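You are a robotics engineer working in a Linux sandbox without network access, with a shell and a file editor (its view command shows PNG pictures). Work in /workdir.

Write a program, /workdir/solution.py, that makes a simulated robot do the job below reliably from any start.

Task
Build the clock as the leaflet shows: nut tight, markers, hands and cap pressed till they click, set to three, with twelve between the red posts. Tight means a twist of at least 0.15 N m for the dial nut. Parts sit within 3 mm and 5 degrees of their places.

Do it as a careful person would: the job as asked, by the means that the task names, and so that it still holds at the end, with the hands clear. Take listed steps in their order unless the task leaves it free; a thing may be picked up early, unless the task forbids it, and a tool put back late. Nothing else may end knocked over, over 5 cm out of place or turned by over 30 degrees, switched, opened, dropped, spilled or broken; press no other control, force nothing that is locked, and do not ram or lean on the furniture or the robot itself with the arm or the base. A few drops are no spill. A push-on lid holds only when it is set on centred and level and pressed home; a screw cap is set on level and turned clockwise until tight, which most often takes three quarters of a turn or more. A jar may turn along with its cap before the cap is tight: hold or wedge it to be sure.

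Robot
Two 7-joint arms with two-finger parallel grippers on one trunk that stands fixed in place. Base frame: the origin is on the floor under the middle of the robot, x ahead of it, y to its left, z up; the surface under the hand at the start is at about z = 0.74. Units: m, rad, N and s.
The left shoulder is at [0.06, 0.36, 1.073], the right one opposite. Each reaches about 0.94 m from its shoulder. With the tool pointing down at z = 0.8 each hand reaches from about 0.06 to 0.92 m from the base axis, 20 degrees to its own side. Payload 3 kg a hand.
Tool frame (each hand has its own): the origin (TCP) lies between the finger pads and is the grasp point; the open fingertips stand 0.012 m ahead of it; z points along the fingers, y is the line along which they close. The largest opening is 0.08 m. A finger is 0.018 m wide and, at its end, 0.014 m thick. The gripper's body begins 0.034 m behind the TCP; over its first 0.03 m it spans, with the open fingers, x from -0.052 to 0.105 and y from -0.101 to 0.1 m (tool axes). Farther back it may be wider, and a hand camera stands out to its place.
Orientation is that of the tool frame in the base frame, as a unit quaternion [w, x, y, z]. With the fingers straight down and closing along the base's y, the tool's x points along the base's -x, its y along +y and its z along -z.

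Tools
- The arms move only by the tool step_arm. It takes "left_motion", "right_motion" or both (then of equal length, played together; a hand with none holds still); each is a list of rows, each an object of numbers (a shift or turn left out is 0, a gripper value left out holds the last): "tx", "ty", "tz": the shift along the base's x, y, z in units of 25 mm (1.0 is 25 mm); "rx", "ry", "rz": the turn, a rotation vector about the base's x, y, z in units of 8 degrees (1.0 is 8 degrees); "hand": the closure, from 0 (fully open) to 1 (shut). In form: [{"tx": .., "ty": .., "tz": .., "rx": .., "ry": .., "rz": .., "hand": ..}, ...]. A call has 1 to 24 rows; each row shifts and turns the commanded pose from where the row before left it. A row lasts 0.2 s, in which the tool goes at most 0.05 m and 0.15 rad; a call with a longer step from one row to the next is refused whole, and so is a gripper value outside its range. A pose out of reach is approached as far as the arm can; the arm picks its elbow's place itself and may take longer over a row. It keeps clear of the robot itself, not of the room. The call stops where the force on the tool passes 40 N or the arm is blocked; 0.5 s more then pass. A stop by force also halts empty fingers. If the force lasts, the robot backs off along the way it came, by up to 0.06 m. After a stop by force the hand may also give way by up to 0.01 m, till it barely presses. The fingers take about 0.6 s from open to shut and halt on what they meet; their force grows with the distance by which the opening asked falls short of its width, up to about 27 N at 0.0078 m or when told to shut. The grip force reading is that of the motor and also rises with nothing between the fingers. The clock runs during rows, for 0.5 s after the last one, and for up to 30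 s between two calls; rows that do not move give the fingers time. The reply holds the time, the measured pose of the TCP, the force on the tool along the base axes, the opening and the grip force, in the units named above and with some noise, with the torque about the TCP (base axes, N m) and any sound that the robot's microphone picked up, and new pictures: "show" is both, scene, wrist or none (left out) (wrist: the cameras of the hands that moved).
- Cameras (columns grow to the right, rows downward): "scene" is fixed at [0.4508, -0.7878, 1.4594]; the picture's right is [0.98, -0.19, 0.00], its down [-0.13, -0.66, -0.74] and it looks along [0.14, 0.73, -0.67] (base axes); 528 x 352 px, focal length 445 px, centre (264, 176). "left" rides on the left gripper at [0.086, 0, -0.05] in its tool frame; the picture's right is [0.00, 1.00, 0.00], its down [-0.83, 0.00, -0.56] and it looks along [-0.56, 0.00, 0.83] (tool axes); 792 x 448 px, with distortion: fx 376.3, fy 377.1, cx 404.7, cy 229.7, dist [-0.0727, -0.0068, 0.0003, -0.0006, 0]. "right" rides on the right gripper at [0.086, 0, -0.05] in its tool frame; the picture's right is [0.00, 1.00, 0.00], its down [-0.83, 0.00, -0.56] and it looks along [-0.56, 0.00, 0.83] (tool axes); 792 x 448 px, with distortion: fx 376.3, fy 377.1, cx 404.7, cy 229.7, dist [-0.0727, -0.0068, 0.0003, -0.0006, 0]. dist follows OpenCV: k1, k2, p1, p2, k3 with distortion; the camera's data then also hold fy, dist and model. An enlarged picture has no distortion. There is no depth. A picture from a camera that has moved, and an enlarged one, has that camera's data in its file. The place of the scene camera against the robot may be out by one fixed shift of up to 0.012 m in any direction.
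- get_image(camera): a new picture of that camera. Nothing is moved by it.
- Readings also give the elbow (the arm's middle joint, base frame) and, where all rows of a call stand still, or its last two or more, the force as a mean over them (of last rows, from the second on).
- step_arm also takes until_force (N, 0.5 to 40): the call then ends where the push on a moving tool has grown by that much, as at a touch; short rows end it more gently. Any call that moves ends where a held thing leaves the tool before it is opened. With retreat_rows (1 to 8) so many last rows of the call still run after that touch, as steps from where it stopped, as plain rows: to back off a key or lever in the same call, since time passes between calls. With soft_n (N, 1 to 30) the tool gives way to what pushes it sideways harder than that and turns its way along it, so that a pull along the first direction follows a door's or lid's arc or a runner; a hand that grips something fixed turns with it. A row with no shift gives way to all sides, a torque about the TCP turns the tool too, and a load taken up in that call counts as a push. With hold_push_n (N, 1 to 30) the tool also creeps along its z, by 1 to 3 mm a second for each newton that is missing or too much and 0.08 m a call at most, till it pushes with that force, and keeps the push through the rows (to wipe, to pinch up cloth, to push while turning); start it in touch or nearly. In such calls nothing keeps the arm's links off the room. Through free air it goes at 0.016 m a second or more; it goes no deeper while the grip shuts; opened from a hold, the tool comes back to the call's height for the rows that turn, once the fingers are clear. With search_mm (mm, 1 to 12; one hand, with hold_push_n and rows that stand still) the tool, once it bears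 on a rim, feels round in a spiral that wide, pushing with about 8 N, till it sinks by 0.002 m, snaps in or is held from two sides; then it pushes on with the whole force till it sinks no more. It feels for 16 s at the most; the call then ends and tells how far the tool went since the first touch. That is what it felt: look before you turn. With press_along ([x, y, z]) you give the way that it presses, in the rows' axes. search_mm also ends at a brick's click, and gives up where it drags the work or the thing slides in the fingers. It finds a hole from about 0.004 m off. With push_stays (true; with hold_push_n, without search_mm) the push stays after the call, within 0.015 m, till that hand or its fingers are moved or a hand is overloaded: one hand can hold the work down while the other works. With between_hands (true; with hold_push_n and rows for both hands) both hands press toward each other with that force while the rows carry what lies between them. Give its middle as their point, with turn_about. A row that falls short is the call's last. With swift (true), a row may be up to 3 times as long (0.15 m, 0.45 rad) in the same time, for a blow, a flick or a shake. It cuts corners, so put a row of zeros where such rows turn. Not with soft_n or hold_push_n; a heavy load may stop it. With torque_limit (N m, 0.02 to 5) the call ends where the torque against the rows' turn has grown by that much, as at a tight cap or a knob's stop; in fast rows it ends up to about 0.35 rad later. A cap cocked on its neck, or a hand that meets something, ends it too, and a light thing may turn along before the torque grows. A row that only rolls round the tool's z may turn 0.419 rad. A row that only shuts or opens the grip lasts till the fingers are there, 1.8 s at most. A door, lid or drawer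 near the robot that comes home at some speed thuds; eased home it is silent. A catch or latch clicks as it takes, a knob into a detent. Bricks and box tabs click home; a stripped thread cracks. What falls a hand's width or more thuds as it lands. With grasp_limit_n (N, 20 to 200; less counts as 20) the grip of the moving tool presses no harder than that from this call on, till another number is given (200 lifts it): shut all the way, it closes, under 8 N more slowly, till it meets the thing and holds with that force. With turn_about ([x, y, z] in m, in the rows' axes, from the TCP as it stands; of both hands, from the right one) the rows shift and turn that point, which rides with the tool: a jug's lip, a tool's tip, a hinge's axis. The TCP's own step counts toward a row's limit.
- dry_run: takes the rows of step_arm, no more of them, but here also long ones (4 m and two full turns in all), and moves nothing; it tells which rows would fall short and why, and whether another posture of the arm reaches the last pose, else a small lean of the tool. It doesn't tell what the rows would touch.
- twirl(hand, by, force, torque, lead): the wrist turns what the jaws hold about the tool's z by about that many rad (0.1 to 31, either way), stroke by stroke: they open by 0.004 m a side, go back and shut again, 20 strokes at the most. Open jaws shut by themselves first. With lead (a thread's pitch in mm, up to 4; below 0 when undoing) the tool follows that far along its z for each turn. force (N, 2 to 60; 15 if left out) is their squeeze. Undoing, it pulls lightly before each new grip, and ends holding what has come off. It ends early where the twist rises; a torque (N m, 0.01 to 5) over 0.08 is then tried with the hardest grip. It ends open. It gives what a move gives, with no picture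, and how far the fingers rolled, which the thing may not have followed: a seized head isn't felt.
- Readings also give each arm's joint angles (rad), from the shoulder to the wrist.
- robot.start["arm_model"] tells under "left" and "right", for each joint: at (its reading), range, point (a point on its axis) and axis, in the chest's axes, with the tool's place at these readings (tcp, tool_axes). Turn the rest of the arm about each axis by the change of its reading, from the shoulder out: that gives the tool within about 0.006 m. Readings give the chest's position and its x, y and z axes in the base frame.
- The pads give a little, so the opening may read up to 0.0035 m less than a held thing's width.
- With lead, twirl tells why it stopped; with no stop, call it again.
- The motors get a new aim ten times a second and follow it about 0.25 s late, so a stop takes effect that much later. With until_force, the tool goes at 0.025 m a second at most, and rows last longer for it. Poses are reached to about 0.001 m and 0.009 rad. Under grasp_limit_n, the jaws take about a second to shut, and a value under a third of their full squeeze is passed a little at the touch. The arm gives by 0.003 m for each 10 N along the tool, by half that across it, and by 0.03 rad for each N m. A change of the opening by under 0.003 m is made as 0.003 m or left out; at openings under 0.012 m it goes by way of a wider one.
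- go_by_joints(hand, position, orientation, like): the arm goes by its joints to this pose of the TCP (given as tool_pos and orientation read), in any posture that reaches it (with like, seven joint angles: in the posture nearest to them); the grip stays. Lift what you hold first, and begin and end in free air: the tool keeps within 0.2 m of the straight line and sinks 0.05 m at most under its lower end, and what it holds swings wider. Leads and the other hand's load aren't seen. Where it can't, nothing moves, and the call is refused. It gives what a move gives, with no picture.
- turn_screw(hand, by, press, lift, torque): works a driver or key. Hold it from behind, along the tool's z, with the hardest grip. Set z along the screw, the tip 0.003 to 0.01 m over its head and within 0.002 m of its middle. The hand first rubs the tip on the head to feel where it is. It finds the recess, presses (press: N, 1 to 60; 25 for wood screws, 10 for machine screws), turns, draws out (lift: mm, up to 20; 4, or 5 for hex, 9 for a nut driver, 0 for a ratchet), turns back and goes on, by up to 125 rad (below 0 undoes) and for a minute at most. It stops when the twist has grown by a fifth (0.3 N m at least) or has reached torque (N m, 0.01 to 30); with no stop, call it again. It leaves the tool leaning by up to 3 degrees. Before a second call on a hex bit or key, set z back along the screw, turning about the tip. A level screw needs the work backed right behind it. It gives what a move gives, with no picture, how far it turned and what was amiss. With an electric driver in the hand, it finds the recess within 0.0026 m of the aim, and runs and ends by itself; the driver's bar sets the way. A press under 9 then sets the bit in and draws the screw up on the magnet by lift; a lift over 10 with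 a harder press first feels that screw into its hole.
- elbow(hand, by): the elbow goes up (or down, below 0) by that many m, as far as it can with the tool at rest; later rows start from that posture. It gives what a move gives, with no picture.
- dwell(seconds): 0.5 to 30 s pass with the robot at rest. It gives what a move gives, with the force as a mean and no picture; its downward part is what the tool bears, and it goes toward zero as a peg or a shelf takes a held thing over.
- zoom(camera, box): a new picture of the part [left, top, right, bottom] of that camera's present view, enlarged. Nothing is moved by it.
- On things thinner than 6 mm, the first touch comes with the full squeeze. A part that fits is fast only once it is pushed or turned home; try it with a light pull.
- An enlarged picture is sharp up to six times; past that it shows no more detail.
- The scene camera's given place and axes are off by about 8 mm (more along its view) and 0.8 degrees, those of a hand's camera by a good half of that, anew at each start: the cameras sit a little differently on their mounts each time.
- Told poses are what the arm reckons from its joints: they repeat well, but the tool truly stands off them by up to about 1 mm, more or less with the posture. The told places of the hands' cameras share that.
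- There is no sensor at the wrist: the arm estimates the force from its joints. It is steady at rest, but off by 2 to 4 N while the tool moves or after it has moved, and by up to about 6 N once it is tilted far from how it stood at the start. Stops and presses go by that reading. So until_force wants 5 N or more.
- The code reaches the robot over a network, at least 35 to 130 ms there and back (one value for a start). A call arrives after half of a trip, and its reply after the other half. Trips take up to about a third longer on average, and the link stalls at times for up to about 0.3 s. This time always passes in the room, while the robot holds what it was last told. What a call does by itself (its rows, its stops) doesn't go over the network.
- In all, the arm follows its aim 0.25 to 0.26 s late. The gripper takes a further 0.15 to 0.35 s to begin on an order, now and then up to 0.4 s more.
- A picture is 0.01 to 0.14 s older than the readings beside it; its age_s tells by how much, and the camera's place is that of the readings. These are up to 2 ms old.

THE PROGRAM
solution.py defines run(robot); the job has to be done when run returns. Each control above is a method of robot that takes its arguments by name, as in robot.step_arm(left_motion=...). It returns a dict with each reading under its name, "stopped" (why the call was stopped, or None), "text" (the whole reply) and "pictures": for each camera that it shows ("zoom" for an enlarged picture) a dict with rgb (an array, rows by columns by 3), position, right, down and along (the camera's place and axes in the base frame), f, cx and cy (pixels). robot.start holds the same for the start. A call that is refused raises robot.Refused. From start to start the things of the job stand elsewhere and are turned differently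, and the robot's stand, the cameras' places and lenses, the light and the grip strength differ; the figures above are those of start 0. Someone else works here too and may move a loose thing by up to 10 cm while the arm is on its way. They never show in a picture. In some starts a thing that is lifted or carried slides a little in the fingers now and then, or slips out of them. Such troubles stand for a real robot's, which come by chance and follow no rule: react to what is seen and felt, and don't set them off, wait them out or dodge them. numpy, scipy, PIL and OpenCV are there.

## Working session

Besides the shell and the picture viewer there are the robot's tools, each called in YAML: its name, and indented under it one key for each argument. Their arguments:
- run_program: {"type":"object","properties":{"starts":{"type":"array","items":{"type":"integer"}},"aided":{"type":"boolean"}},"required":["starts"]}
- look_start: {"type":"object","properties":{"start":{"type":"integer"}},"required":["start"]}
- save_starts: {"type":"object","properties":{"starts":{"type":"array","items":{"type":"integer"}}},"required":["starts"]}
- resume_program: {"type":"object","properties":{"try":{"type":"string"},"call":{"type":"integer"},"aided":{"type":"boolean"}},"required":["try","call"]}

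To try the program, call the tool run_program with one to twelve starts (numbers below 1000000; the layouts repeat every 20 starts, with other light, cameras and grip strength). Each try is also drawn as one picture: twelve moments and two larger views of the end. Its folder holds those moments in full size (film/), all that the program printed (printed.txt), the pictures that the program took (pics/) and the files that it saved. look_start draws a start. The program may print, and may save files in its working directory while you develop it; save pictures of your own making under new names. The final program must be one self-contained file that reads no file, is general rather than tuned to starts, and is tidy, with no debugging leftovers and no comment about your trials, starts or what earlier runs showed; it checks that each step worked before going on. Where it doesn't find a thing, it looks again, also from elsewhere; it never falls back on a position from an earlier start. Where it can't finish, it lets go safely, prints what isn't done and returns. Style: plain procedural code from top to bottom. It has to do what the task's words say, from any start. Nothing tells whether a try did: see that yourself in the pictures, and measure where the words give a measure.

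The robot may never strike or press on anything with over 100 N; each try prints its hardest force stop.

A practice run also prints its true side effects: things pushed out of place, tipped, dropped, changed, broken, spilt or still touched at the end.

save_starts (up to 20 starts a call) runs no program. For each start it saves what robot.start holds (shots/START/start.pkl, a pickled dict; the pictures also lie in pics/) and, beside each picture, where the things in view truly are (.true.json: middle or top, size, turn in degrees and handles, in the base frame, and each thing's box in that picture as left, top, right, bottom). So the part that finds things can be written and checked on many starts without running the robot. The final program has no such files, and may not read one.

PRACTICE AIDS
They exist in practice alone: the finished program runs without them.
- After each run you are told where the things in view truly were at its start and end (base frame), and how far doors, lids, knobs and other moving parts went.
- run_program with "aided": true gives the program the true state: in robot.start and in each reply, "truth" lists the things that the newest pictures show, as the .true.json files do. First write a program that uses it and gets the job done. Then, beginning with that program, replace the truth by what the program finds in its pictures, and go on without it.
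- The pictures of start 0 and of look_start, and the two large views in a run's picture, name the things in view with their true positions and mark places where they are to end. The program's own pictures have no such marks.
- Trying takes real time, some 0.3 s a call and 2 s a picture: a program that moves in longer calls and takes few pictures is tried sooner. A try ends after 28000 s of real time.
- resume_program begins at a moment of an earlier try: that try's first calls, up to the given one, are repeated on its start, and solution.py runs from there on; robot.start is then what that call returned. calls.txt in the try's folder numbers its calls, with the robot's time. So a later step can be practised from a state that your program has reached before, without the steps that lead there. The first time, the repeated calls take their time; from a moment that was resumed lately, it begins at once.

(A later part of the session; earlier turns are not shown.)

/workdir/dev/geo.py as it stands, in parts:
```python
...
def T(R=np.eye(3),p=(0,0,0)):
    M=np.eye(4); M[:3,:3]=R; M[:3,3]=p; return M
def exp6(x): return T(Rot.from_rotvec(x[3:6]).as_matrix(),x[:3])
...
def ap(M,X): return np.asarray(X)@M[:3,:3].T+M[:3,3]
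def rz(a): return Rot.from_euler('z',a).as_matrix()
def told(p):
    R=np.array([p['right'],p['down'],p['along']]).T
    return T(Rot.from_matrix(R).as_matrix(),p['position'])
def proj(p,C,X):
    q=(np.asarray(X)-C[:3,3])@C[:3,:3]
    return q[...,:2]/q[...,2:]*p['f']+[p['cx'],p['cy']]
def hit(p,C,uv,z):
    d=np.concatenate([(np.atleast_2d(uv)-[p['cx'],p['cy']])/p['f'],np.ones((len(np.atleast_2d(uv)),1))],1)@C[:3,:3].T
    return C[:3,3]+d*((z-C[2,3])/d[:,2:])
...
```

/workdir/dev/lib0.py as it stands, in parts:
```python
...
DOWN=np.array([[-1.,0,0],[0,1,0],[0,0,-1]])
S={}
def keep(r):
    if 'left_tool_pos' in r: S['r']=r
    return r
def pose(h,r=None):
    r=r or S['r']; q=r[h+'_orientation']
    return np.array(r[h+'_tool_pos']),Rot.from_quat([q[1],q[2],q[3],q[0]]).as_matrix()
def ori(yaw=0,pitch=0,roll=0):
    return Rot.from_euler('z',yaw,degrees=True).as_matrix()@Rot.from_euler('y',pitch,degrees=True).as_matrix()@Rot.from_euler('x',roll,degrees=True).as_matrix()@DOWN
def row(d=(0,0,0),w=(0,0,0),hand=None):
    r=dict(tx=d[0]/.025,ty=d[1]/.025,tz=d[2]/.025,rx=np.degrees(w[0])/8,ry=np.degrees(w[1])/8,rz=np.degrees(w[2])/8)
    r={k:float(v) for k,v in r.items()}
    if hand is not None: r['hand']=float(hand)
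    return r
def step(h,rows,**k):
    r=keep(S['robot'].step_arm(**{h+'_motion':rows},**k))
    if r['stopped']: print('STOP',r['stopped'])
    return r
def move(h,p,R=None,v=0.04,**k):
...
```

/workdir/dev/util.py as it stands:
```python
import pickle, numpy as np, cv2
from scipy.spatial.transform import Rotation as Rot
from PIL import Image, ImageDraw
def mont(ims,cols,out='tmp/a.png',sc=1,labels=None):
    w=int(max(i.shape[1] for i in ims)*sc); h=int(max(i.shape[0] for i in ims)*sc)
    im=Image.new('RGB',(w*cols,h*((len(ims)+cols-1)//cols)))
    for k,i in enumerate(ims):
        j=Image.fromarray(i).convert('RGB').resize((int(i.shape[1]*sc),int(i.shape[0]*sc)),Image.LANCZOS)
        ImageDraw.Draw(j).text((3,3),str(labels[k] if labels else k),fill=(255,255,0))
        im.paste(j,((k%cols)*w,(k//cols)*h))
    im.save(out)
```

View /workdir/tmp/a.png

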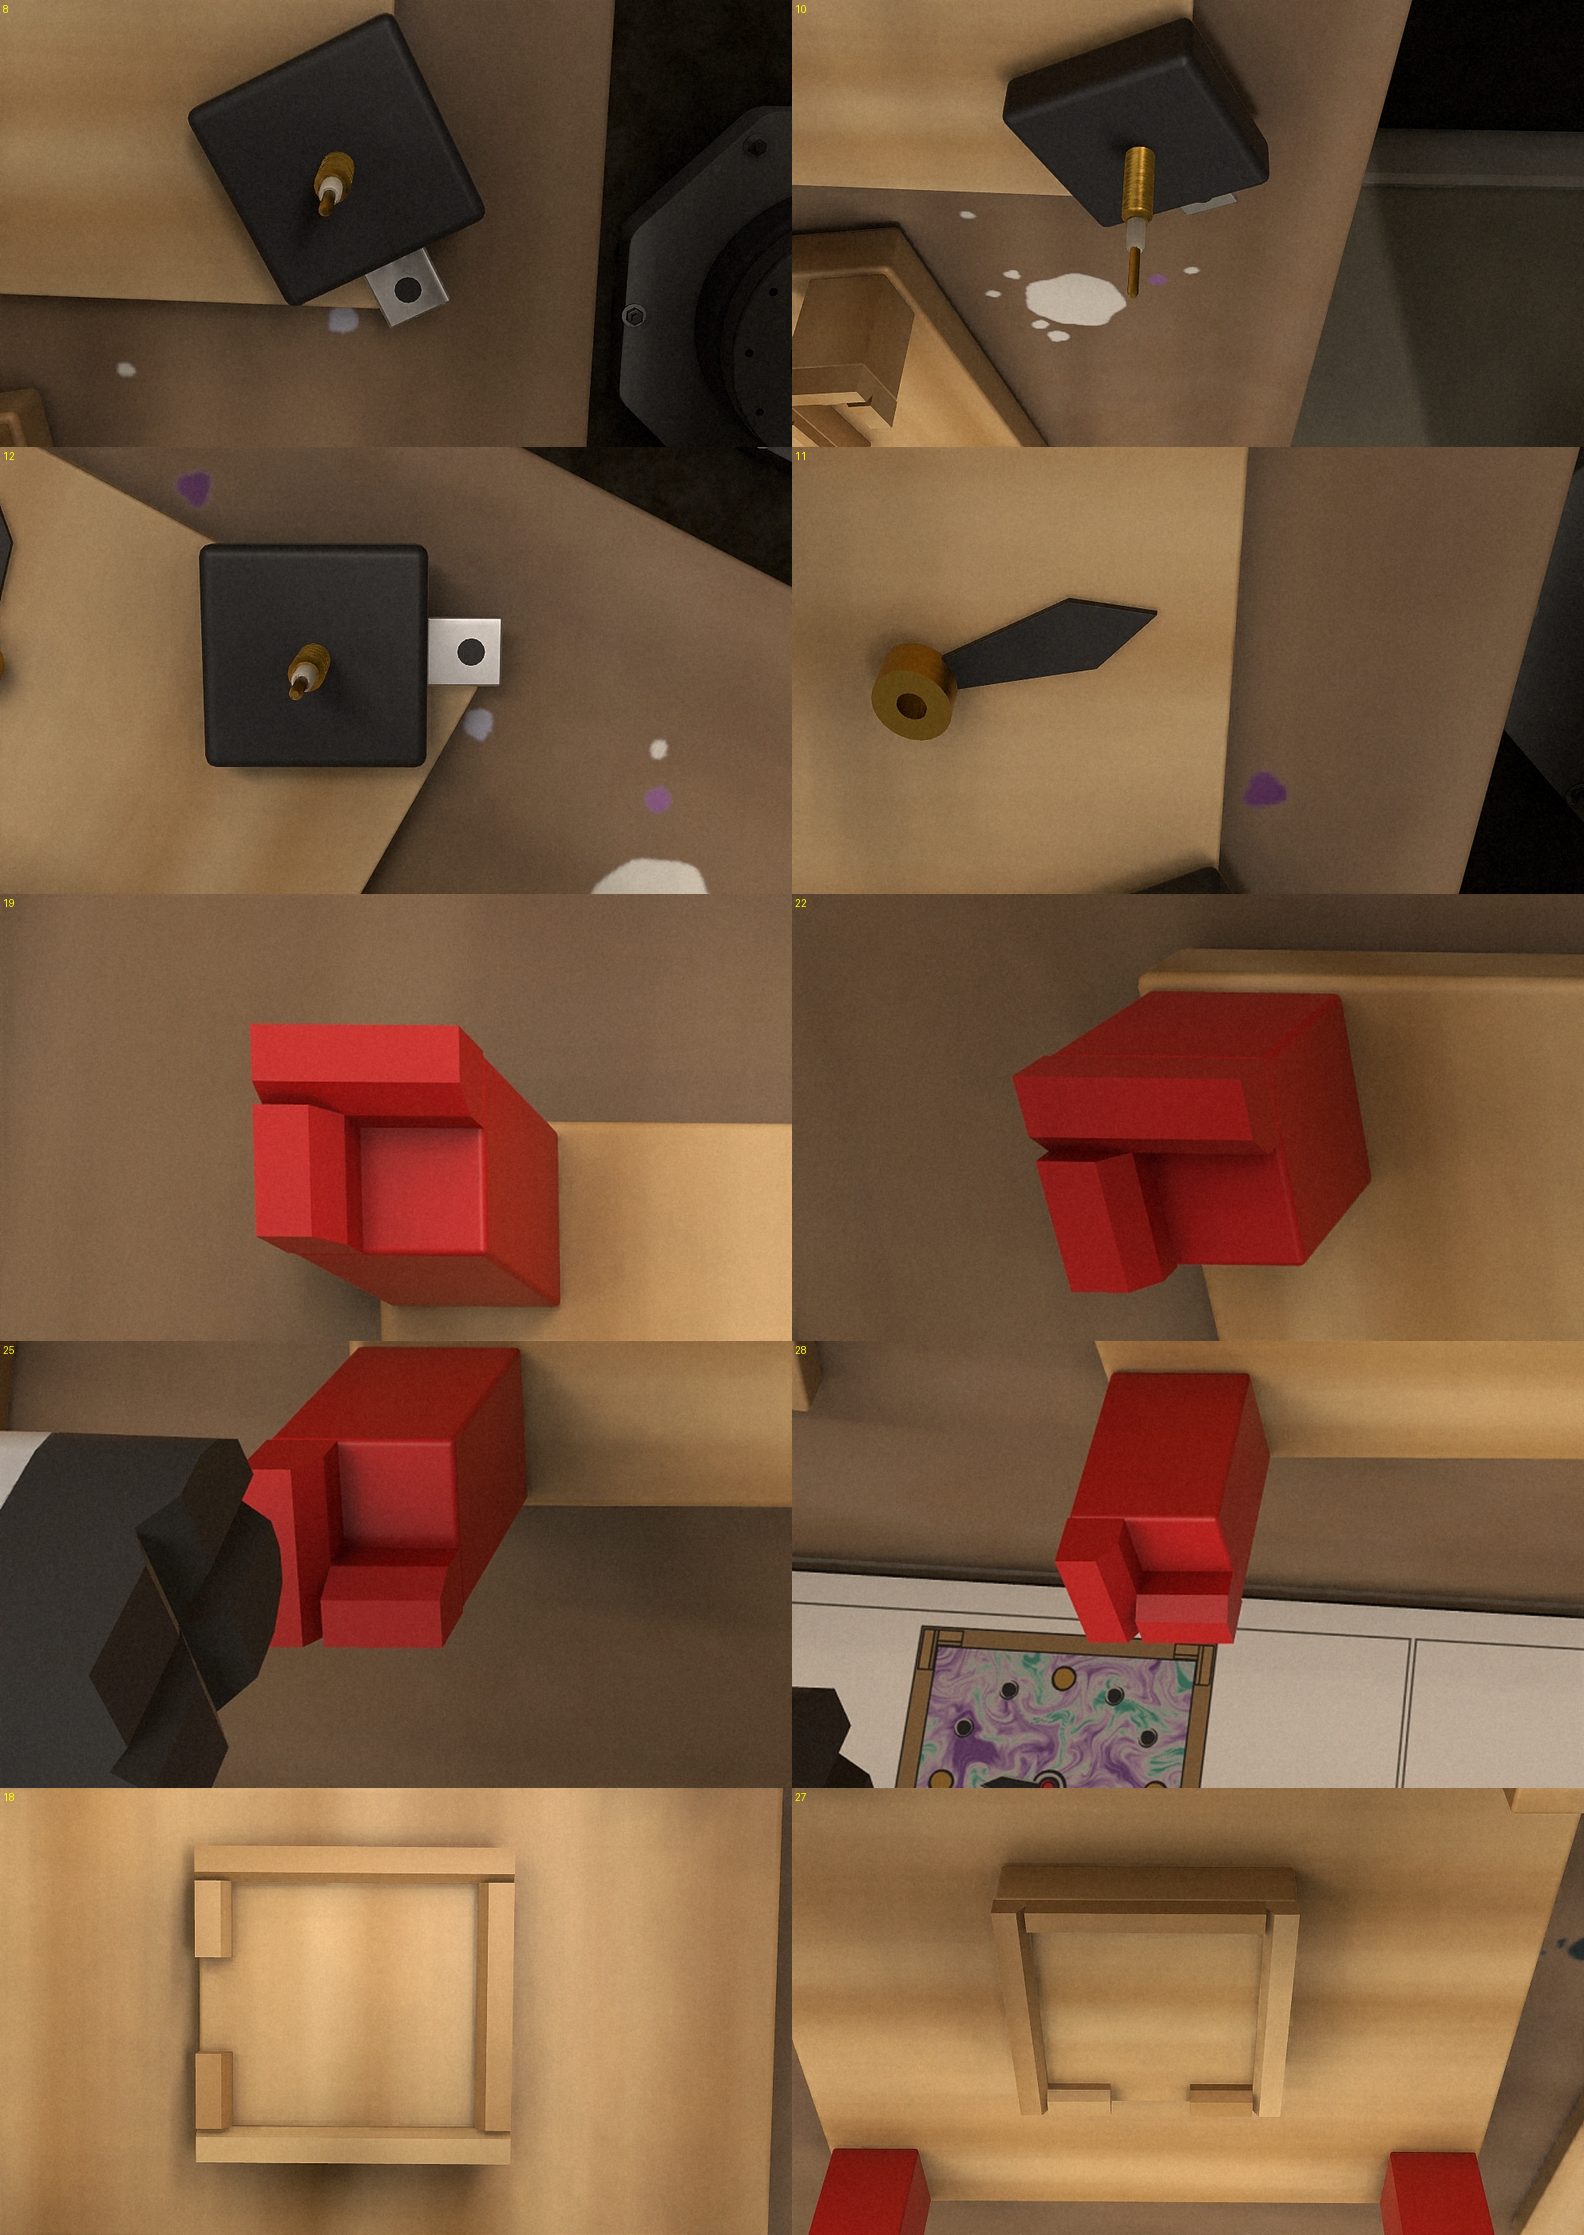

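View /workdir/tmp/b.png

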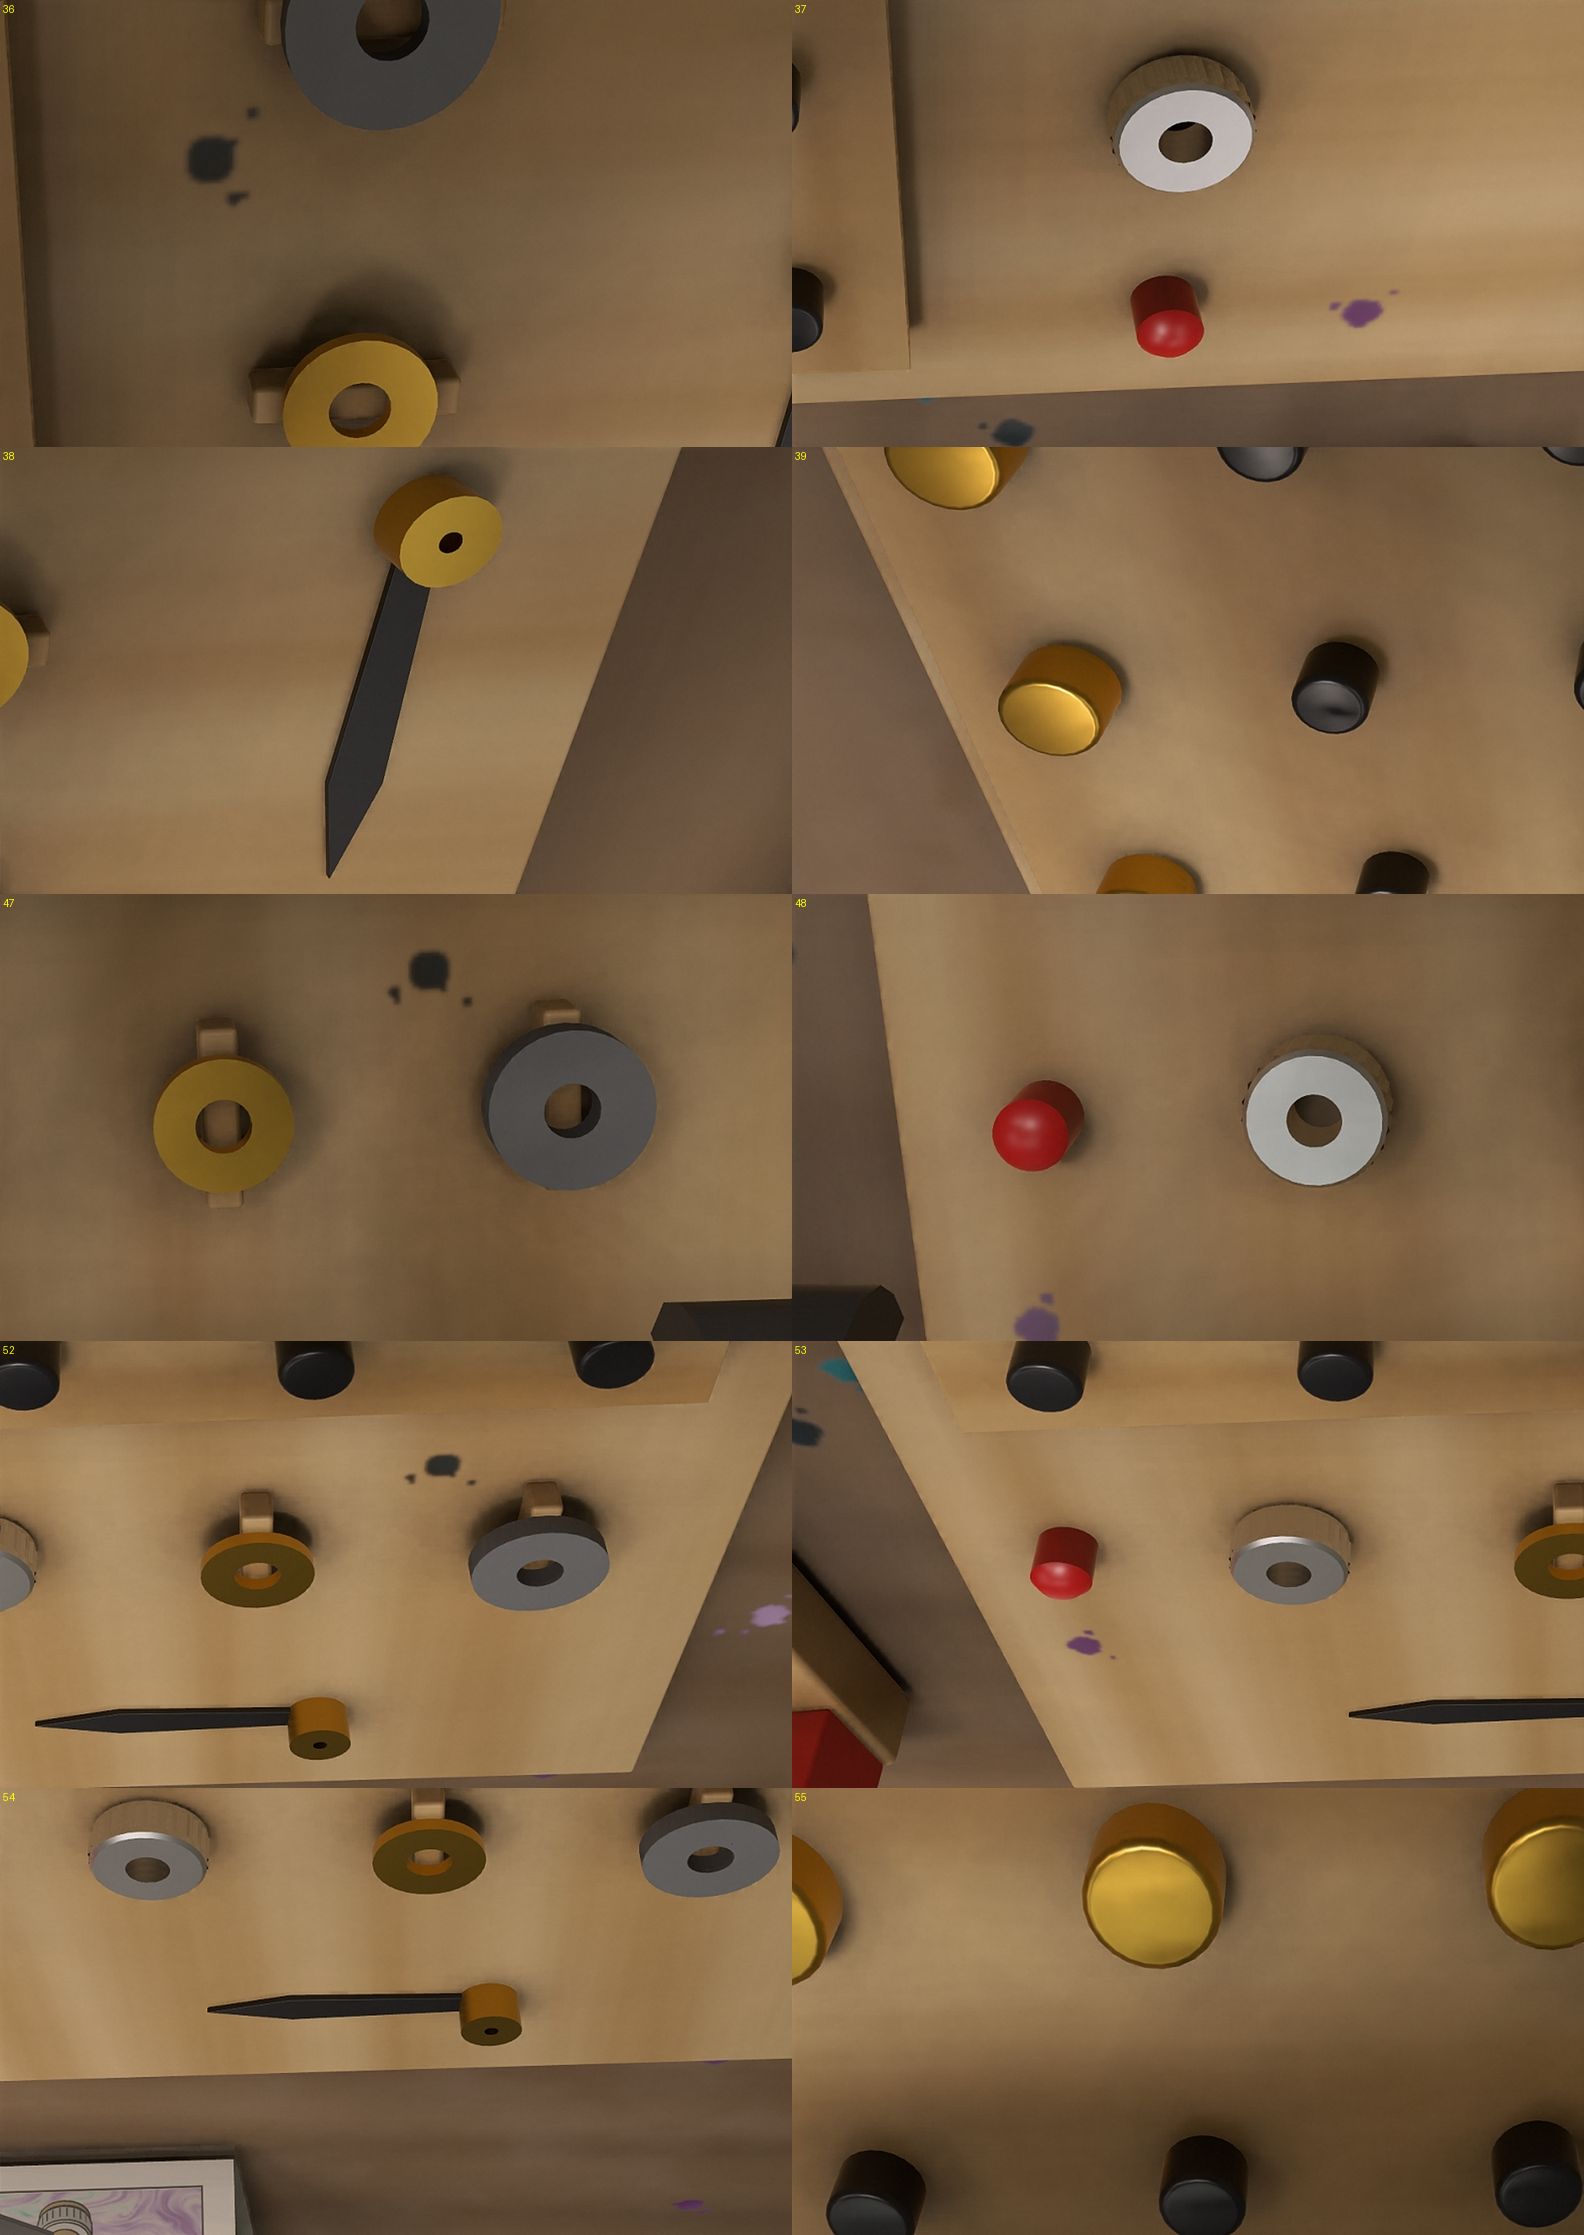

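```bash
cd /workdir; cat > dev/t3.py <<'EOF'
from geo import *
L=pickle.load(open('runs/004_start0/log.pkl','rb'))
XR=exp6(np.array([7.36,0.69,-6.6,-0.02,2.86,-11.02])/1000)
XL=np.eye(4)
def cam(i): return told(L[i][2])@(XR if L[i][0]=='right' else XL)
def tri(obs):
    A=np.zeros((3,3)); b=np.zeros(3)
    for i,u,v in obs:
        p=L[i][2]; C=cam(i); d=C[:3,:3]@[(u-p['cx'])/p['f'],(v-p['cy'])/p['f'],1]; d/=np.linalg.norm(d)
        P=np.eye(3)-np.outer(d,d); A+=P; b+=P@C[:3,3]
    X=np.linalg.solve(A,b)
    return X,max(np.linalg.norm(proj(L[i][2],cam(i),X)-(u,v)) for i,u,v in obs)
def show(n,obs,F=np.eye(4)):
    X,e=tri(obs); print(n,np.round(ap(np.linalg.inv(F),X)*1000,1),round(e,1)); return X
if __name__=='__main__':
    show('tip',[(8,326,208),(10,341,292),(12,295,247)])
    show('tube',[(8,331,193),(10,343,245),(12,302,234)])
    show('bush',[(8,332,186),(10,345,215),(12,305,228)])
    show('base',[(8,337,168),(10,348,155),(12,313,213)])
    A=show('A',[(18,195,58),(27,230,326)]);B=show('B',[(18,515,61),(27,200,125)]);C=show('C',[(18,511,376),(27,507,127)]);D=show('D',[(18,196,374),(27,488,328)])
    c=(A+B+C+D)/4; d=A+D-B-C; a=np.arctan2(d[1],d[0]); print(c,np.degrees(a)); F=T(rz(a),(c[0],c[1],0))
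    show('A',[(18,195,58),(27,230,326)],F);show('A1',[(18,195,83),(27,250,326)],F);show('B1',[(18,515,85),(27,223,126)],F)
    show('notch top',[(18,195,169),(27,319,325)],F);show('notch top in',[(18,221,169),(27,319,308)],F);show('notch low in',[(18,232,169),(27,318,296)],F)
    print('floor at',[ (z,np.round(ap(np.linalg.inv(F),hit(L[27][2],cam(27),(350,313),z))*1000,1)) for z in (.76,.765,.77)])
    print('floor at',[ (z,np.round(ap(np.linalg.inv(F),hit(L[18][2],cam(18),(200,210),z))*1000,1)) for z in (.76,.765,.77)])
    show('seat in',[(19,484,359),(22,511,370),(25,453,101),(28,423,178)],F)
    show('seat out',[(19,361,234),(25,342,208)],F)
    show('g top outer',[(19,251,130),(22,222,183)],F)
    show('g in end',[(19,459,189),(22,461,254),(25,291,128),(28,303,221)],F)
    show('g out end',[(19,459,133),(22,448,185),(28,265,221)],F)
    show('g2 out end',[(19,257,343),(22,279,397),(25,442,306),(28,442,302)],F)
    show('g2 in end',[(19,311,343),(22,337,398),(25,445,260),(28,443,281)],F)
    show('g2 knee end',[(19,347,351),(22,372,384),(25,446,227),(28,440,254)],F)
    show('foot in',[(19,559,411),(22,579,288),(25,519,8),(28,456,33)],F)
    show('hour hub',[(11,119,259)]+[(9,0,0)][:0]*0) if 0 else 0
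    mont([L[i][2]['rgb'] for i in (9,13,15,16)],2)
EOF
python3 dev/t3.py
```

```text
tip [ 489.7 -301.9  808.5] 3.5
tube [ 489.7 -301.9  794.7] 2.8
bush [ 489.9 -301.7  785.4] 3.5
base [ 489.9 -301.8  765.4] 2.4
A [ 701.4 -146.5  779.6] 1.4
B [ 630.5 -157.9  779.7] 1.0
C [618.9 -87.4 779.9] 0.9
D [690.1 -75.6 779.4] 1.2
[ 0.6602349  -0.11686042  0.77963773] 9.245200706542525
A [ 35.8 -35.9 779.6] 1.4
A1 [ 35.9 -30.3 779.5] 1.4
B1 [-36.  -30.4 780.1] 1.1
notch top [ 36.2 -11.1 778.7] 1.0
notch top in [ 30.5 -11.  777.5] 1.4
notch low in [ 28.3 -11.1 775. ] 0.6
floor at [(0.76, array([[ 52.4,  -3.2, 760. ]])), (0.765, array([[ 46.7,  -2.9, 765. ]])), (0.77, array([[ 41. ,  -2.6, 770. ]]))]
floor at [(0.76, array([[ 38.2,  -0.9, 760. ]])), (0.765, array([[ 37.4,  -1.2, 765. ]])), (0.77, array([[ 36.5,  -1.5, 770. ]]))]
seat in [ 74.2 -74.7 794.7] 4.0
seat out [ 88.  -89.5 800.5] 1.1
g top outer [ 100.5 -101.4  803.7] 1.8
g in end [ 73.4 -93.7 804.8] 2.4
g out end [  73.8 -101.   804. ] 5.0
g2 out end [100.7 -74.4 804. ] 3.6
g2 in end [ 93.9 -73.9 803.5] 7.9
g2 knee end [ 90.7 -74.3 799.9] 6.7
foot in [ 74.1 -74.8 761.7] 3.2
```

View /workdir/tmp/a.png

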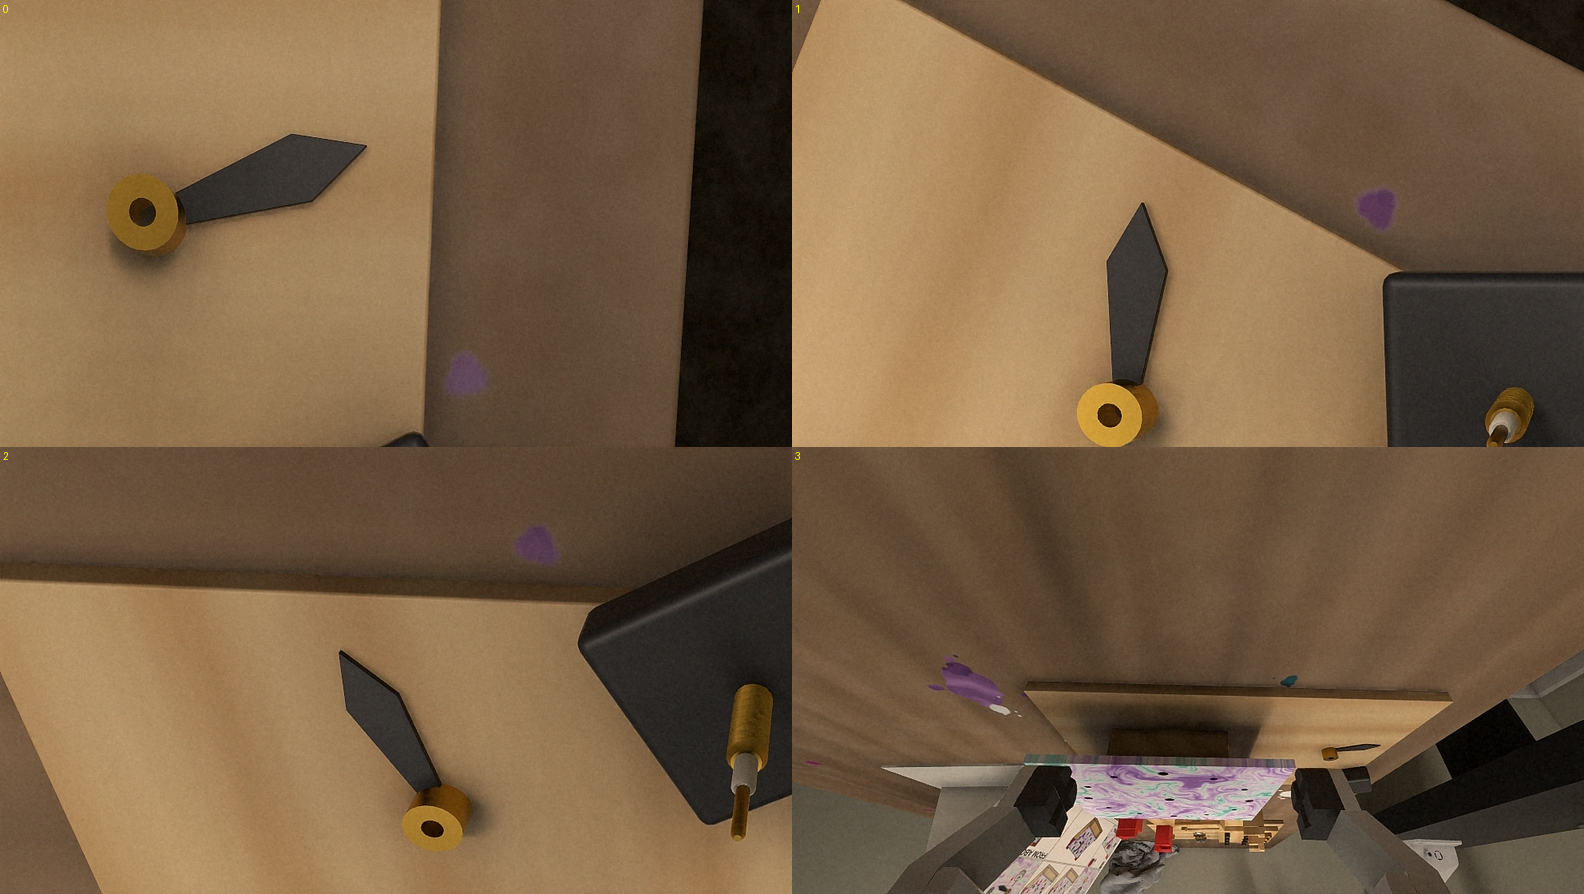

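```bash
cd /workdir; cat > dev/t4.py <<'EOF'
from t3 import *
print('block',hit(L[16][2],cam(16),[(317,284),(435,285)],0.749))
print('board',hit(L[16][2],cam(16),[(234,243),(658,254)],0.749))
show('hub',[(9,142,211),(11,119,259),(13,317,415),(15,432,382)])
show('tip',[(9,367,146),(11,366,166),(13,351,203),(15,340,205)])
show('sh1',[(9,292,134),(11,277,153),(13,315,262),(15,345,262)])
show('sh2',[(9,312,200),(11,305,221),(13,375,271),(15,398,246)])
# left hand-eye from hand-picked points
pts={'brass':[(36,360,410),(47,224,232),(52,258,234),(54,429,74)],'rubber':[(36,392,25),(47,572,217),(52,540,232),(54,710,72)],
 'nut':[(37,393,142),(48,522,226),(53,496,233),(54,147,82)],'min':[(38,451,95),(52,320,404),(54,491,243)],'mintip':[(38,329,431),(52,36,382),(54,208,222),(53,557,373)]}
import t3
def f(x):
    t3.XL=exp6(x); out=[x[:3]*300,x[3:]*300]
    for n,o in pts.items():
        X,e=tri(o); out+= [proj(L[i][2],cam(i),X)-(u,v) for i,u,v in o]
        if n in ('brass','rubber','nut'): out.append([(X[2]-dict(brass=.758,rubber=.760,nut=.758)[n])*3000])
    return np.concatenate(out)
r=least_squares(f,np.zeros(6)); f(r.x); print(np.round(r.x*1000,2))
for n,o in pts.items(): show(n,o)
def width(n,i,a,b,z): 
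    P=hit(L[i][2],cam(i),[a,b],z); print(n,round(np.linalg.norm(P[0]-P[1])*1000,2),np.round(P.mean(0)*1000,1))
width('brass',47,(153,232),(294,230),.758);width('brass hole',47,(196,232),(252,232),.758)
width('rubber',47,(488,219),(657,215),.76);width('rubber hole',47,(544,218),(601,216),.76)
width('nut',48,(454,226),(591,226),.758);width('nut hole',48,(495,226),(550,226),.758); width('nut out',48,(450,214),(601,208),.755)
width('cap',48,(201,240),(277,240),.758)
width('min hub',54,(461,243),(522,243),.757);width('min hole',54,(484,243),(498,243),.757)
width('hour hub',13,(285,414),(350,415),.757);width('hour hole',13,(305,415),(329,415),.757)
width('bush',10,(333,190),(362,190),.778);width('tube',10,(335,235),(353,235),.791);width('shaft',10,(336,270),(348,270),.802)
width('box',12,(203,208),(427,208),.763); width('hanger',12,(499,172),(499,238),.751)
show('cap top',[(37,378,335),(48,238,240),(53,270,240)]);show('cap base',[(37,374,298),(48,254,223),(53,273,206)])
EOF
python3 dev/t4.py
```

```text
block [[ 0.73686191 -0.41841554  0.749     ]
 [ 0.63338029 -0.41804004  0.749     ]]
board [[ 0.77800306 -0.48252431  0.749     ]
 [ 0.47493165 -0.47154043  0.749     ]]
hub [ 532.2 -379.3  758.1] 3.2
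tip [ 488.4 -393.   750.4] 4.7
sh1 [ 503.4 -395.2  750.6] 4.2
sh2 [ 499.5 -382.8  750.3] 3.2
[ 0.59  0.46  1.12  3.54  2.79 -0.1 ]
brass [667.9 155.2 758.4] 0.8
rubber [664.9 209.1 759.9] 1.1
nut [670.8 100.2 758.4] 1.4
min [737.7 174.  756.9] 0.4
mintip [741.1 108.2 749.7] 1.2
brass 22.15 [667.8 155.2 758. ]
brass hole 8.8 [668.  155.3 758. ]
rubber 26.22 [664.8 209.2 760. ]
rubber hole 8.84 [664.8 209.2 760. ]
nut 21.61 [670.9 100.2 758. ]
nut hole 8.68 [670.9 100.2 758. ]
nut out 24.15 [669.6 100.3 755. ]
cap 12.01 [673.3  55.4 758. ]
min hub 14.07 [737.6 174.1 757. ]
min hole 3.23 [737.6 173.9 757. ]
hour hub 14.09 [ 532.7 -379.7  757. ]
hour hole 5.21 [ 532.9 -379.7  757. ]
bush 7.53 [ 488.9 -302.9  778. ]
tube 4.55 [ 489.3 -301.1  791. ]
shaft 2.94 [ 489.3 -301.8  802. ]
box 54.38 [ 489.6 -302.   763. ]
hanger 17.05 [ 470.  -260.3  751. ]
cap top [673.2  55.6 758.5] 1.4
cap base [674.1  54.9 749.2] 3.5
```

```bash
cd /workdir
cat dev/lib0.py > solution.py; cat >> solution.py <<'EOF'
def run(robot):
    S['robot']=robot; keep(robot.start)
    h='right'
    def rep(tag):
        p,R=pose(h); r=S['r']
        print(tag,r['time'],np.round((p-P)*1000,1),np.round(Rot.from_matrix(R@DOWN.T).as_rotvec()*1000,0),r[h+'_contact_force'],r[h+'_grip_width'],r[h+'_grasp_force'])
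    P=np.array([0.62,-0.55,0.80])
    move(h,P+[0,0,.1],ori());move(h,P,ori()); rep('arr')
    for i in range(2): keep(robot.dwell(seconds=0.5)); rep('dwell')
    for i in range(2): step(h,[row()]); rep('zero')
    for i in range(5): step(h,[row((0.0003,0,0))]); rep('x+.3')
    for i in range(5): step(h,[row((-0.0003,0,0))]); rep('x-.3')
    for i in range(3): step(h,[row((0,0.0005,0))]); rep('y+.5')
    for i in range(3): step(h,[row((0,-0.0005,0))]); rep('y-.5')
    for i in range(4):
        p,R=pose(h); step(h,[row(P-p,Rot.from_matrix(DOWN@R.T).as_rotvec())]); rep('corr')
    for i in range(4): step(h,[row((0,0,-0.005))]); rep('z-5')
    step(h,[row(hand=1)]); rep('shut')
    r=step(h,[row((0,0,-0.002))]*20,until_force=6); rep('touch'); print(r['text'][:200])
    step(h,[row()]*3); rep('zero')
    step(h,[row((0,0,-0.002))]); rep('z-2')
    step(h,[row((0,0,-0.002))]); rep('z-2')
    step(h,[row()]*3); rep('zero')
    step(h,[row((0,0,0.002))]); rep('z+2')
    step(h,[row((0,0,0.002))]); rep('z+2')
    step(h,[row((0,0,0.02))]); rep('z+20')
EOF
```

```text
(no output)
```

run_program:
  starts: [0]

```text
start 0: the program ran to its end; ended at 37 s after 39 calls; force stops 0; side effects: none; picture: runs/005_start0/film.png
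truly, at the start (base frame, m): clock cradle middle [0.66, -0.115, 0.772], turned -81.0 degrees; clock movement middle [0.485, -0.291, 0.779], turned 26.0 degrees; rubber washer middle [0.664, 0.209, 0.758], turned -87.0 degrees; poured panel middle [0.685, -0.371, 0.792], turned -92.0 degrees; brass washer middle [0.667, 0.155, 0.757], turned -87.0 degrees; dial nut middle [0.67, 0.1, 0.753], turned -87.0 degrees; large marker middle [0.51, 0.201, 0.761], turned -87.0 degrees; small marker middle [0.554, 0.203, 0.761], turned -87.0 degrees; small marker middle [0.556, 0.157, 0.761], turned -87.0 degrees; large marker middle [0.512, 0.155, 0.761], turned -87.0 degrees; small marker middle [0.558, 0.111, 0.761], turned -87.0 degrees; small marker middle [0.561, 0.065, 0.761], turned -87.0 degrees; large marker middle [0.514, 0.109, 0.761], turned -87.0 degrees; small marker middle [0.597, 0.205, 0.761], turned -87.0 degrees; small marker middle [0.6, 0.159, 0.761], turned -87.0 degrees; large marker middle [0.517, 0.063, 0.761], turned -87.0 degrees
truly, at the end (base frame, m): clock cradle middle [0.66, -0.115, 0.772], turned -81.0 degrees; clock movement middle [0.485, -0.291, 0.779], turned 26.0 degrees; rubber washer middle [0.664, 0.209, 0.758], turned -87.0 degrees; poured panel middle [0.686, -0.371, 0.792], turned -93.0 degrees; brass washer middle [0.667, 0.155, 0.757], turned -87.0 degrees; dial nut middle [0.67, 0.1, 0.753], turned -87.0 degrees; large marker middle [0.51, 0.201, 0.761], turned -87.0 degrees; small marker middle [0.554, 0.203, 0.761], turned -87.0 degrees; small marker middle [0.556, 0.157, 0.761], turned -87.0 degrees; large marker middle [0.512, 0.155, 0.761], turned -87.0 degrees; small marker middle [0.558, 0.111, 0.761], turned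 -87.0 degrees; small marker middle [0.561, 0.065, 0.761], turned -87.0 degrees; large marker middle [0.514, 0.109, 0.761], turned -87.0 degrees; small marker middle [0.597, 0.205, 0.761], turned -87.0 degrees; small marker middle [0.6, 0.159, 0.761], turned -87.0 degrees; large marker middle [0.517, 0.063, 0.761], turned -87.0 degrees
 9.7 [ 0.9 -0.5 -0.3] [-2.  0.  0.] [0.1, 0.7, -0.9] 0.0799 0.0
x+.3 10.4 [ 1.7 -0.7 -0.3] [-2.  0.  0.] [-0.3, 0.9, -1.1] 0.0799 0.0
x+.3 11.2 [ 1.7 -0.7 -0.2] [-2.  0.  0.] [-0.3, 0.9, -1.0] 0.0799 0.0
x-.3 11.9 [ 1.7 -0.7 -0.2] [-2.  0.  0.] [-0.3, 0.9, -1.0] 0.0799 0.0
x-.3 12.7 [ 1.7 -0.7 -0.2] [-2.  0.  0.] [-0.4, 0.9, -1.0] 0.0799 0.0
x-.3 13.4 [ 0.6 -0.5 -0.2] [-2.  0.  0.] [0.3, 0.9, -1.2] 0.0799 0.0
x-.3 14.2 [ 0.7 -0.4 -0.2] [-2.  0.  0.] [0.3, 0.9, -1.2] 0.0799 0.1
x-.3 15.0 [ 0.6 -0.4 -0.3] [-2.  0.  0.] [0.4, 0.9, -1.3] 0.0799 0.1
y+.5 15.7 [ 0.1  0.8 -0.4] [-2.  0.  0.] [0.4, 0.7, -1.1] 0.0799 0.0
y+.5 16.5 [ 0.1  0.7 -0.3] [-2.  0.  0.] [0.3, 0.6, -1.0] 0.0799 0.1
y+.5 17.2 [ 0.1  1.7 -0.5] [-2.  0.  0.] [0.4, 0.4, -1.0] 0.0799 0.0
y-.5 18.0 [ 0.   0.7 -0.5] [-2.  0.  0.] [-0.8, 0.6, -0.7] 0.0799 0.0
y-.5 18.8 [-0.1  0.7 -0.6] [-2.  0.  0.] [-0.8, 0.5, -0.7] 0.0799 0.1
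y-.5 19.5 [ 0.7 -0.5 -0.5] [-2.  0.  0.] [-0.4, 1.4, -0.4] 0.0799 0.0
corr 20.3 [-0.3  0.6  0.5] [-2.  0.  0.] [-0.4, 1.1, -0.6] 0.0799 0.1
corr 21.1 [-0.3 -0.6 -0.4] [-2.  0.  0.] [-0.5, 1.7, 0.6] 0.0799 0.0
corr 21.9 [0.  0.6 0.6] [-2.  0.  0.] [-0.3, 0.5, -0.4] 0.0799 0.1
corr 22.6 [-0.2  0.  -0.5] [ 6. -2.  0.] [0.3, 0.3, -0.1] 0.0799 0.1
z-5 23.4 [ 0.  -0.4 -5.1] [ 6. -2.  0.] [-0.5, 0.7, 0.0] 0.0799 0.1
z-5 24.1 [  0.   -0.4 -10.7] [6. 0. 0.] [0.0, 0.4, 0.5] 0.0799 0.1
z-5 24.9 [  0.   -0.2 -14.9] [ 6. -2.  0.] [-0.5, 1.2, 0.2] 0.0799 0.0
z-5 25.6 [  0.2  -0.3 -20.1] [ 6. -2.  0.] [0.6, 1.9, 0.4] 0.0799 0.1
shut 27.2 [  0.1  -0.3 -20.1] [ 6. -2.  0.] [0.6, 2.0, 0.3] 0.0 19.7
STOP stopped in row 16 (right hand): the force on the tool changed by as much as was asked; the commanded pose now lies on the row's line, as far along as the tool got
touch 31.0 [  0.5  -0.2 -47.3] [16.  0.  2.] [0.1, 0.8, 2.2] 0.0 20.2
time: 31.0
left_tool_pos: [0.4409, 0.2835, 1.0345]
left_orientation: [0.0, 0.001, 1.0, 0.0]
left_contact_force: [1.2, 0.0, 0.1]
left_wrist_torque: [0.06, 0.2, 0.03]
left_grip_width: 0.0799
left_grasp_
zero 32.1 [  0.5  -0.1 -47.2] [16.  0.  2.] [0.2, 0.4, 2.2] 0.0 19.8
z-2 32.9 [  0.5  -0.1 -47.5] [16.  0.  2.] [-0.7, 0.8, 4.2] 0.0 19.9
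z-2 33.7 [  0.5   0.  -47.7] [8. 0. 2.] [-2.5, 2.6, 10.1] 0.0 20.0
zero 34.8 [  0.5   0.  -47.7] [8. 0. 2.] [-2.7, 2.3, 9.8] 0.0 20.2
z+2 35.6 [  0.5   0.  -47.6] [8. 0. 2.] [-0.8, 1.9, 5.9] 0.0 20.0
z+2 36.3 [  0.5   0.  -47.1] [10.  2.  4.] [0.6, 0.8, 2.1] 0.0 20.1
z+20 37.2 [  0.2   0.4 -27.6] [6. 2. 4.] [-0.1, 0.5, 0.1] 0.0 20.0
```

```bash
cd /workdir; head -22 runs/005*/printed.txt
```

```text
move right [ 0.62 -0.55  0.9 ] err mm [-0.3  0.   0. ] rot [0.11 0.   0.  ] t 2.6 F [-0.6, 1.5, 0.8] q [-0.188, 0.36, -0.143, 2.061, 0.077, 0.726, -0.38]
move right [ 0.62 -0.55  0.8 ] err mm [ 0.  -0.3 -0.3] rot [-0.11  0.    0.  ] t 3.7 F [1.0, 1.0, -0.8] q [-0.211, 0.567, -0.112, 2.047, 0.115, 0.532, -0.405]
arr 3.7 [ 0.  -0.3 -0.3] [-2.  0.  0.] [1.0, 1.0, -0.8] 0.0799 0.1
dwell 4.8 [-0.3 -0.1 -0.2] [-2.  0.  0.] [0.9, 1.1, -0.7] 0.0799 0.0
dwell 5.8 [-0.3 -0.1 -0.2] [-2.  0.  0.] [1.0, 1.1, -0.7] 0.0799 0.1
zero 6.6 [-0.3 -0.1 -0.2] [-2.  0.  0.] [0.9, 1.1, -0.8] 0.0799 0.1
zero 7.4 [-0.3 -0.1 -0.2] [-2.  0.  0.] [0.9, 1.1, -0.7] 0.0799 0.0
x+.3 8.1 [ 0.9 -0.5 -0.4] [-2.  0.  0.] [0.2, 0.8, -0.9] 0.0799 0.1
x+.3 8.9 [ 0.8 -0.5 -0.4] [-2.  0.  0.] [0.1, 0.8, -0.9] 0.0799 0.1
x+.3 9.7 [ 0.9 -0.5 -0.3] [-2.  0.  0.] [0.1, 0.7, -0.9] 0.0799 0.0
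x+.3 10.4 [ 1.7 -0.7 -0.3] [-2.  0.  0.] [-0.3, 0.9, -1.1] 0.0799 0.0
x+.3 11.2 [ 1.7 -0.7 -0.2] [-2.  0.  0.] [-0.3, 0.9, -1.0] 0.0799 0.0
x-.3 11.9 [ 1.7 -0.7 -0.2] [-2.  0.  0.] [-0.3, 0.9, -1.0] 0.0799 0.0
x-.3 12.7 [ 1.7 -0.7 -0.2] [-2.  0.  0.] [-0.4, 0.9, -1.0] 0.0799 0.0
x-.3 13.4 [ 0.6 -0.5 -0.2] [-2.  0.  0.] [0.3, 0.9, -1.2] 0.0799 0.0
x-.3 14.2 [ 0.7 -0.4 -0.2] [-2.  0.  0.] [0.3, 0.9, -1.2] 0.0799 0.1
x-.3 15.0 [ 0.6 -0.4 -0.3] [-2.  0.  0.] [0.4, 0.9, -1.3] 0.0799 0.1
y+.5 15.7 [ 0.1  0.8 -0.4] [-2.  0.  0.] [0.4, 0.7, -1.1] 0.0799 0.0
y+.5 16.5 [ 0.1  0.7 -0.3] [-2.  0.  0.] [0.3, 0.6, -1.0] 0.0799 0.1
y+.5 17.2 [ 0.1  1.7 -0.5] [-2.  0.  0.] [0.4, 0.4, -1.0] 0.0799 0.0
y-.5 18.0 [ 0.   0.7 -0.5] [-2.  0.  0.] [-0.8, 0.6, -0.7] 0.0799 0.0
y-.5 18.8 [-0.1  0.7 -0.6] [-2.  0.  0.] [-0.8, 0.5, -0.7] 0.0799 0.1
```

```bash
cd /workdir; cat dev/lib0.py > solution.py; cat >> solution.py <<'EOF'
def run(robot):
    S['robot']=robot; keep(robot.start)
    h='right'
    f=open('out.txt','w')
    P=pose(h)[0]; c=np.zeros(3); a=np.zeros(3)
    def go(d,w=(0,0,0),n=1,**k):
        nonlocal c,a
        c=c+d; a=a+w
        step(h,[row(np.array(d)/n,np.array(w)/n)]*n,**k)
        p,R=pose(h); r=S['r']
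        print('cmd',np.round(c*1000,2),np.round(a*1000,0),'got',np.round((p-P)*1000,1),np.round(Rot.from_matrix(R@DOWN.T).as_rotvec()*1000,0),file=f)
    for i in range(14): go((0.0002,0,0))
    for i in range(14): go((-0.0002,0,0))
    for i in range(10): go((0,0,0),(0,0,0.002))
    go((0,0,0),(0,0,-0.02))
    for i in range(8):
        go((0.0002,0,0.01)); go((0,0,-0.01))
    for i in range(8): go((0,0.0002,0),soft_n=20)
    for i in range(8): go((0,0.0002,0),until_force=20)
    f.close()
EOF
```

```text
(no output)
```

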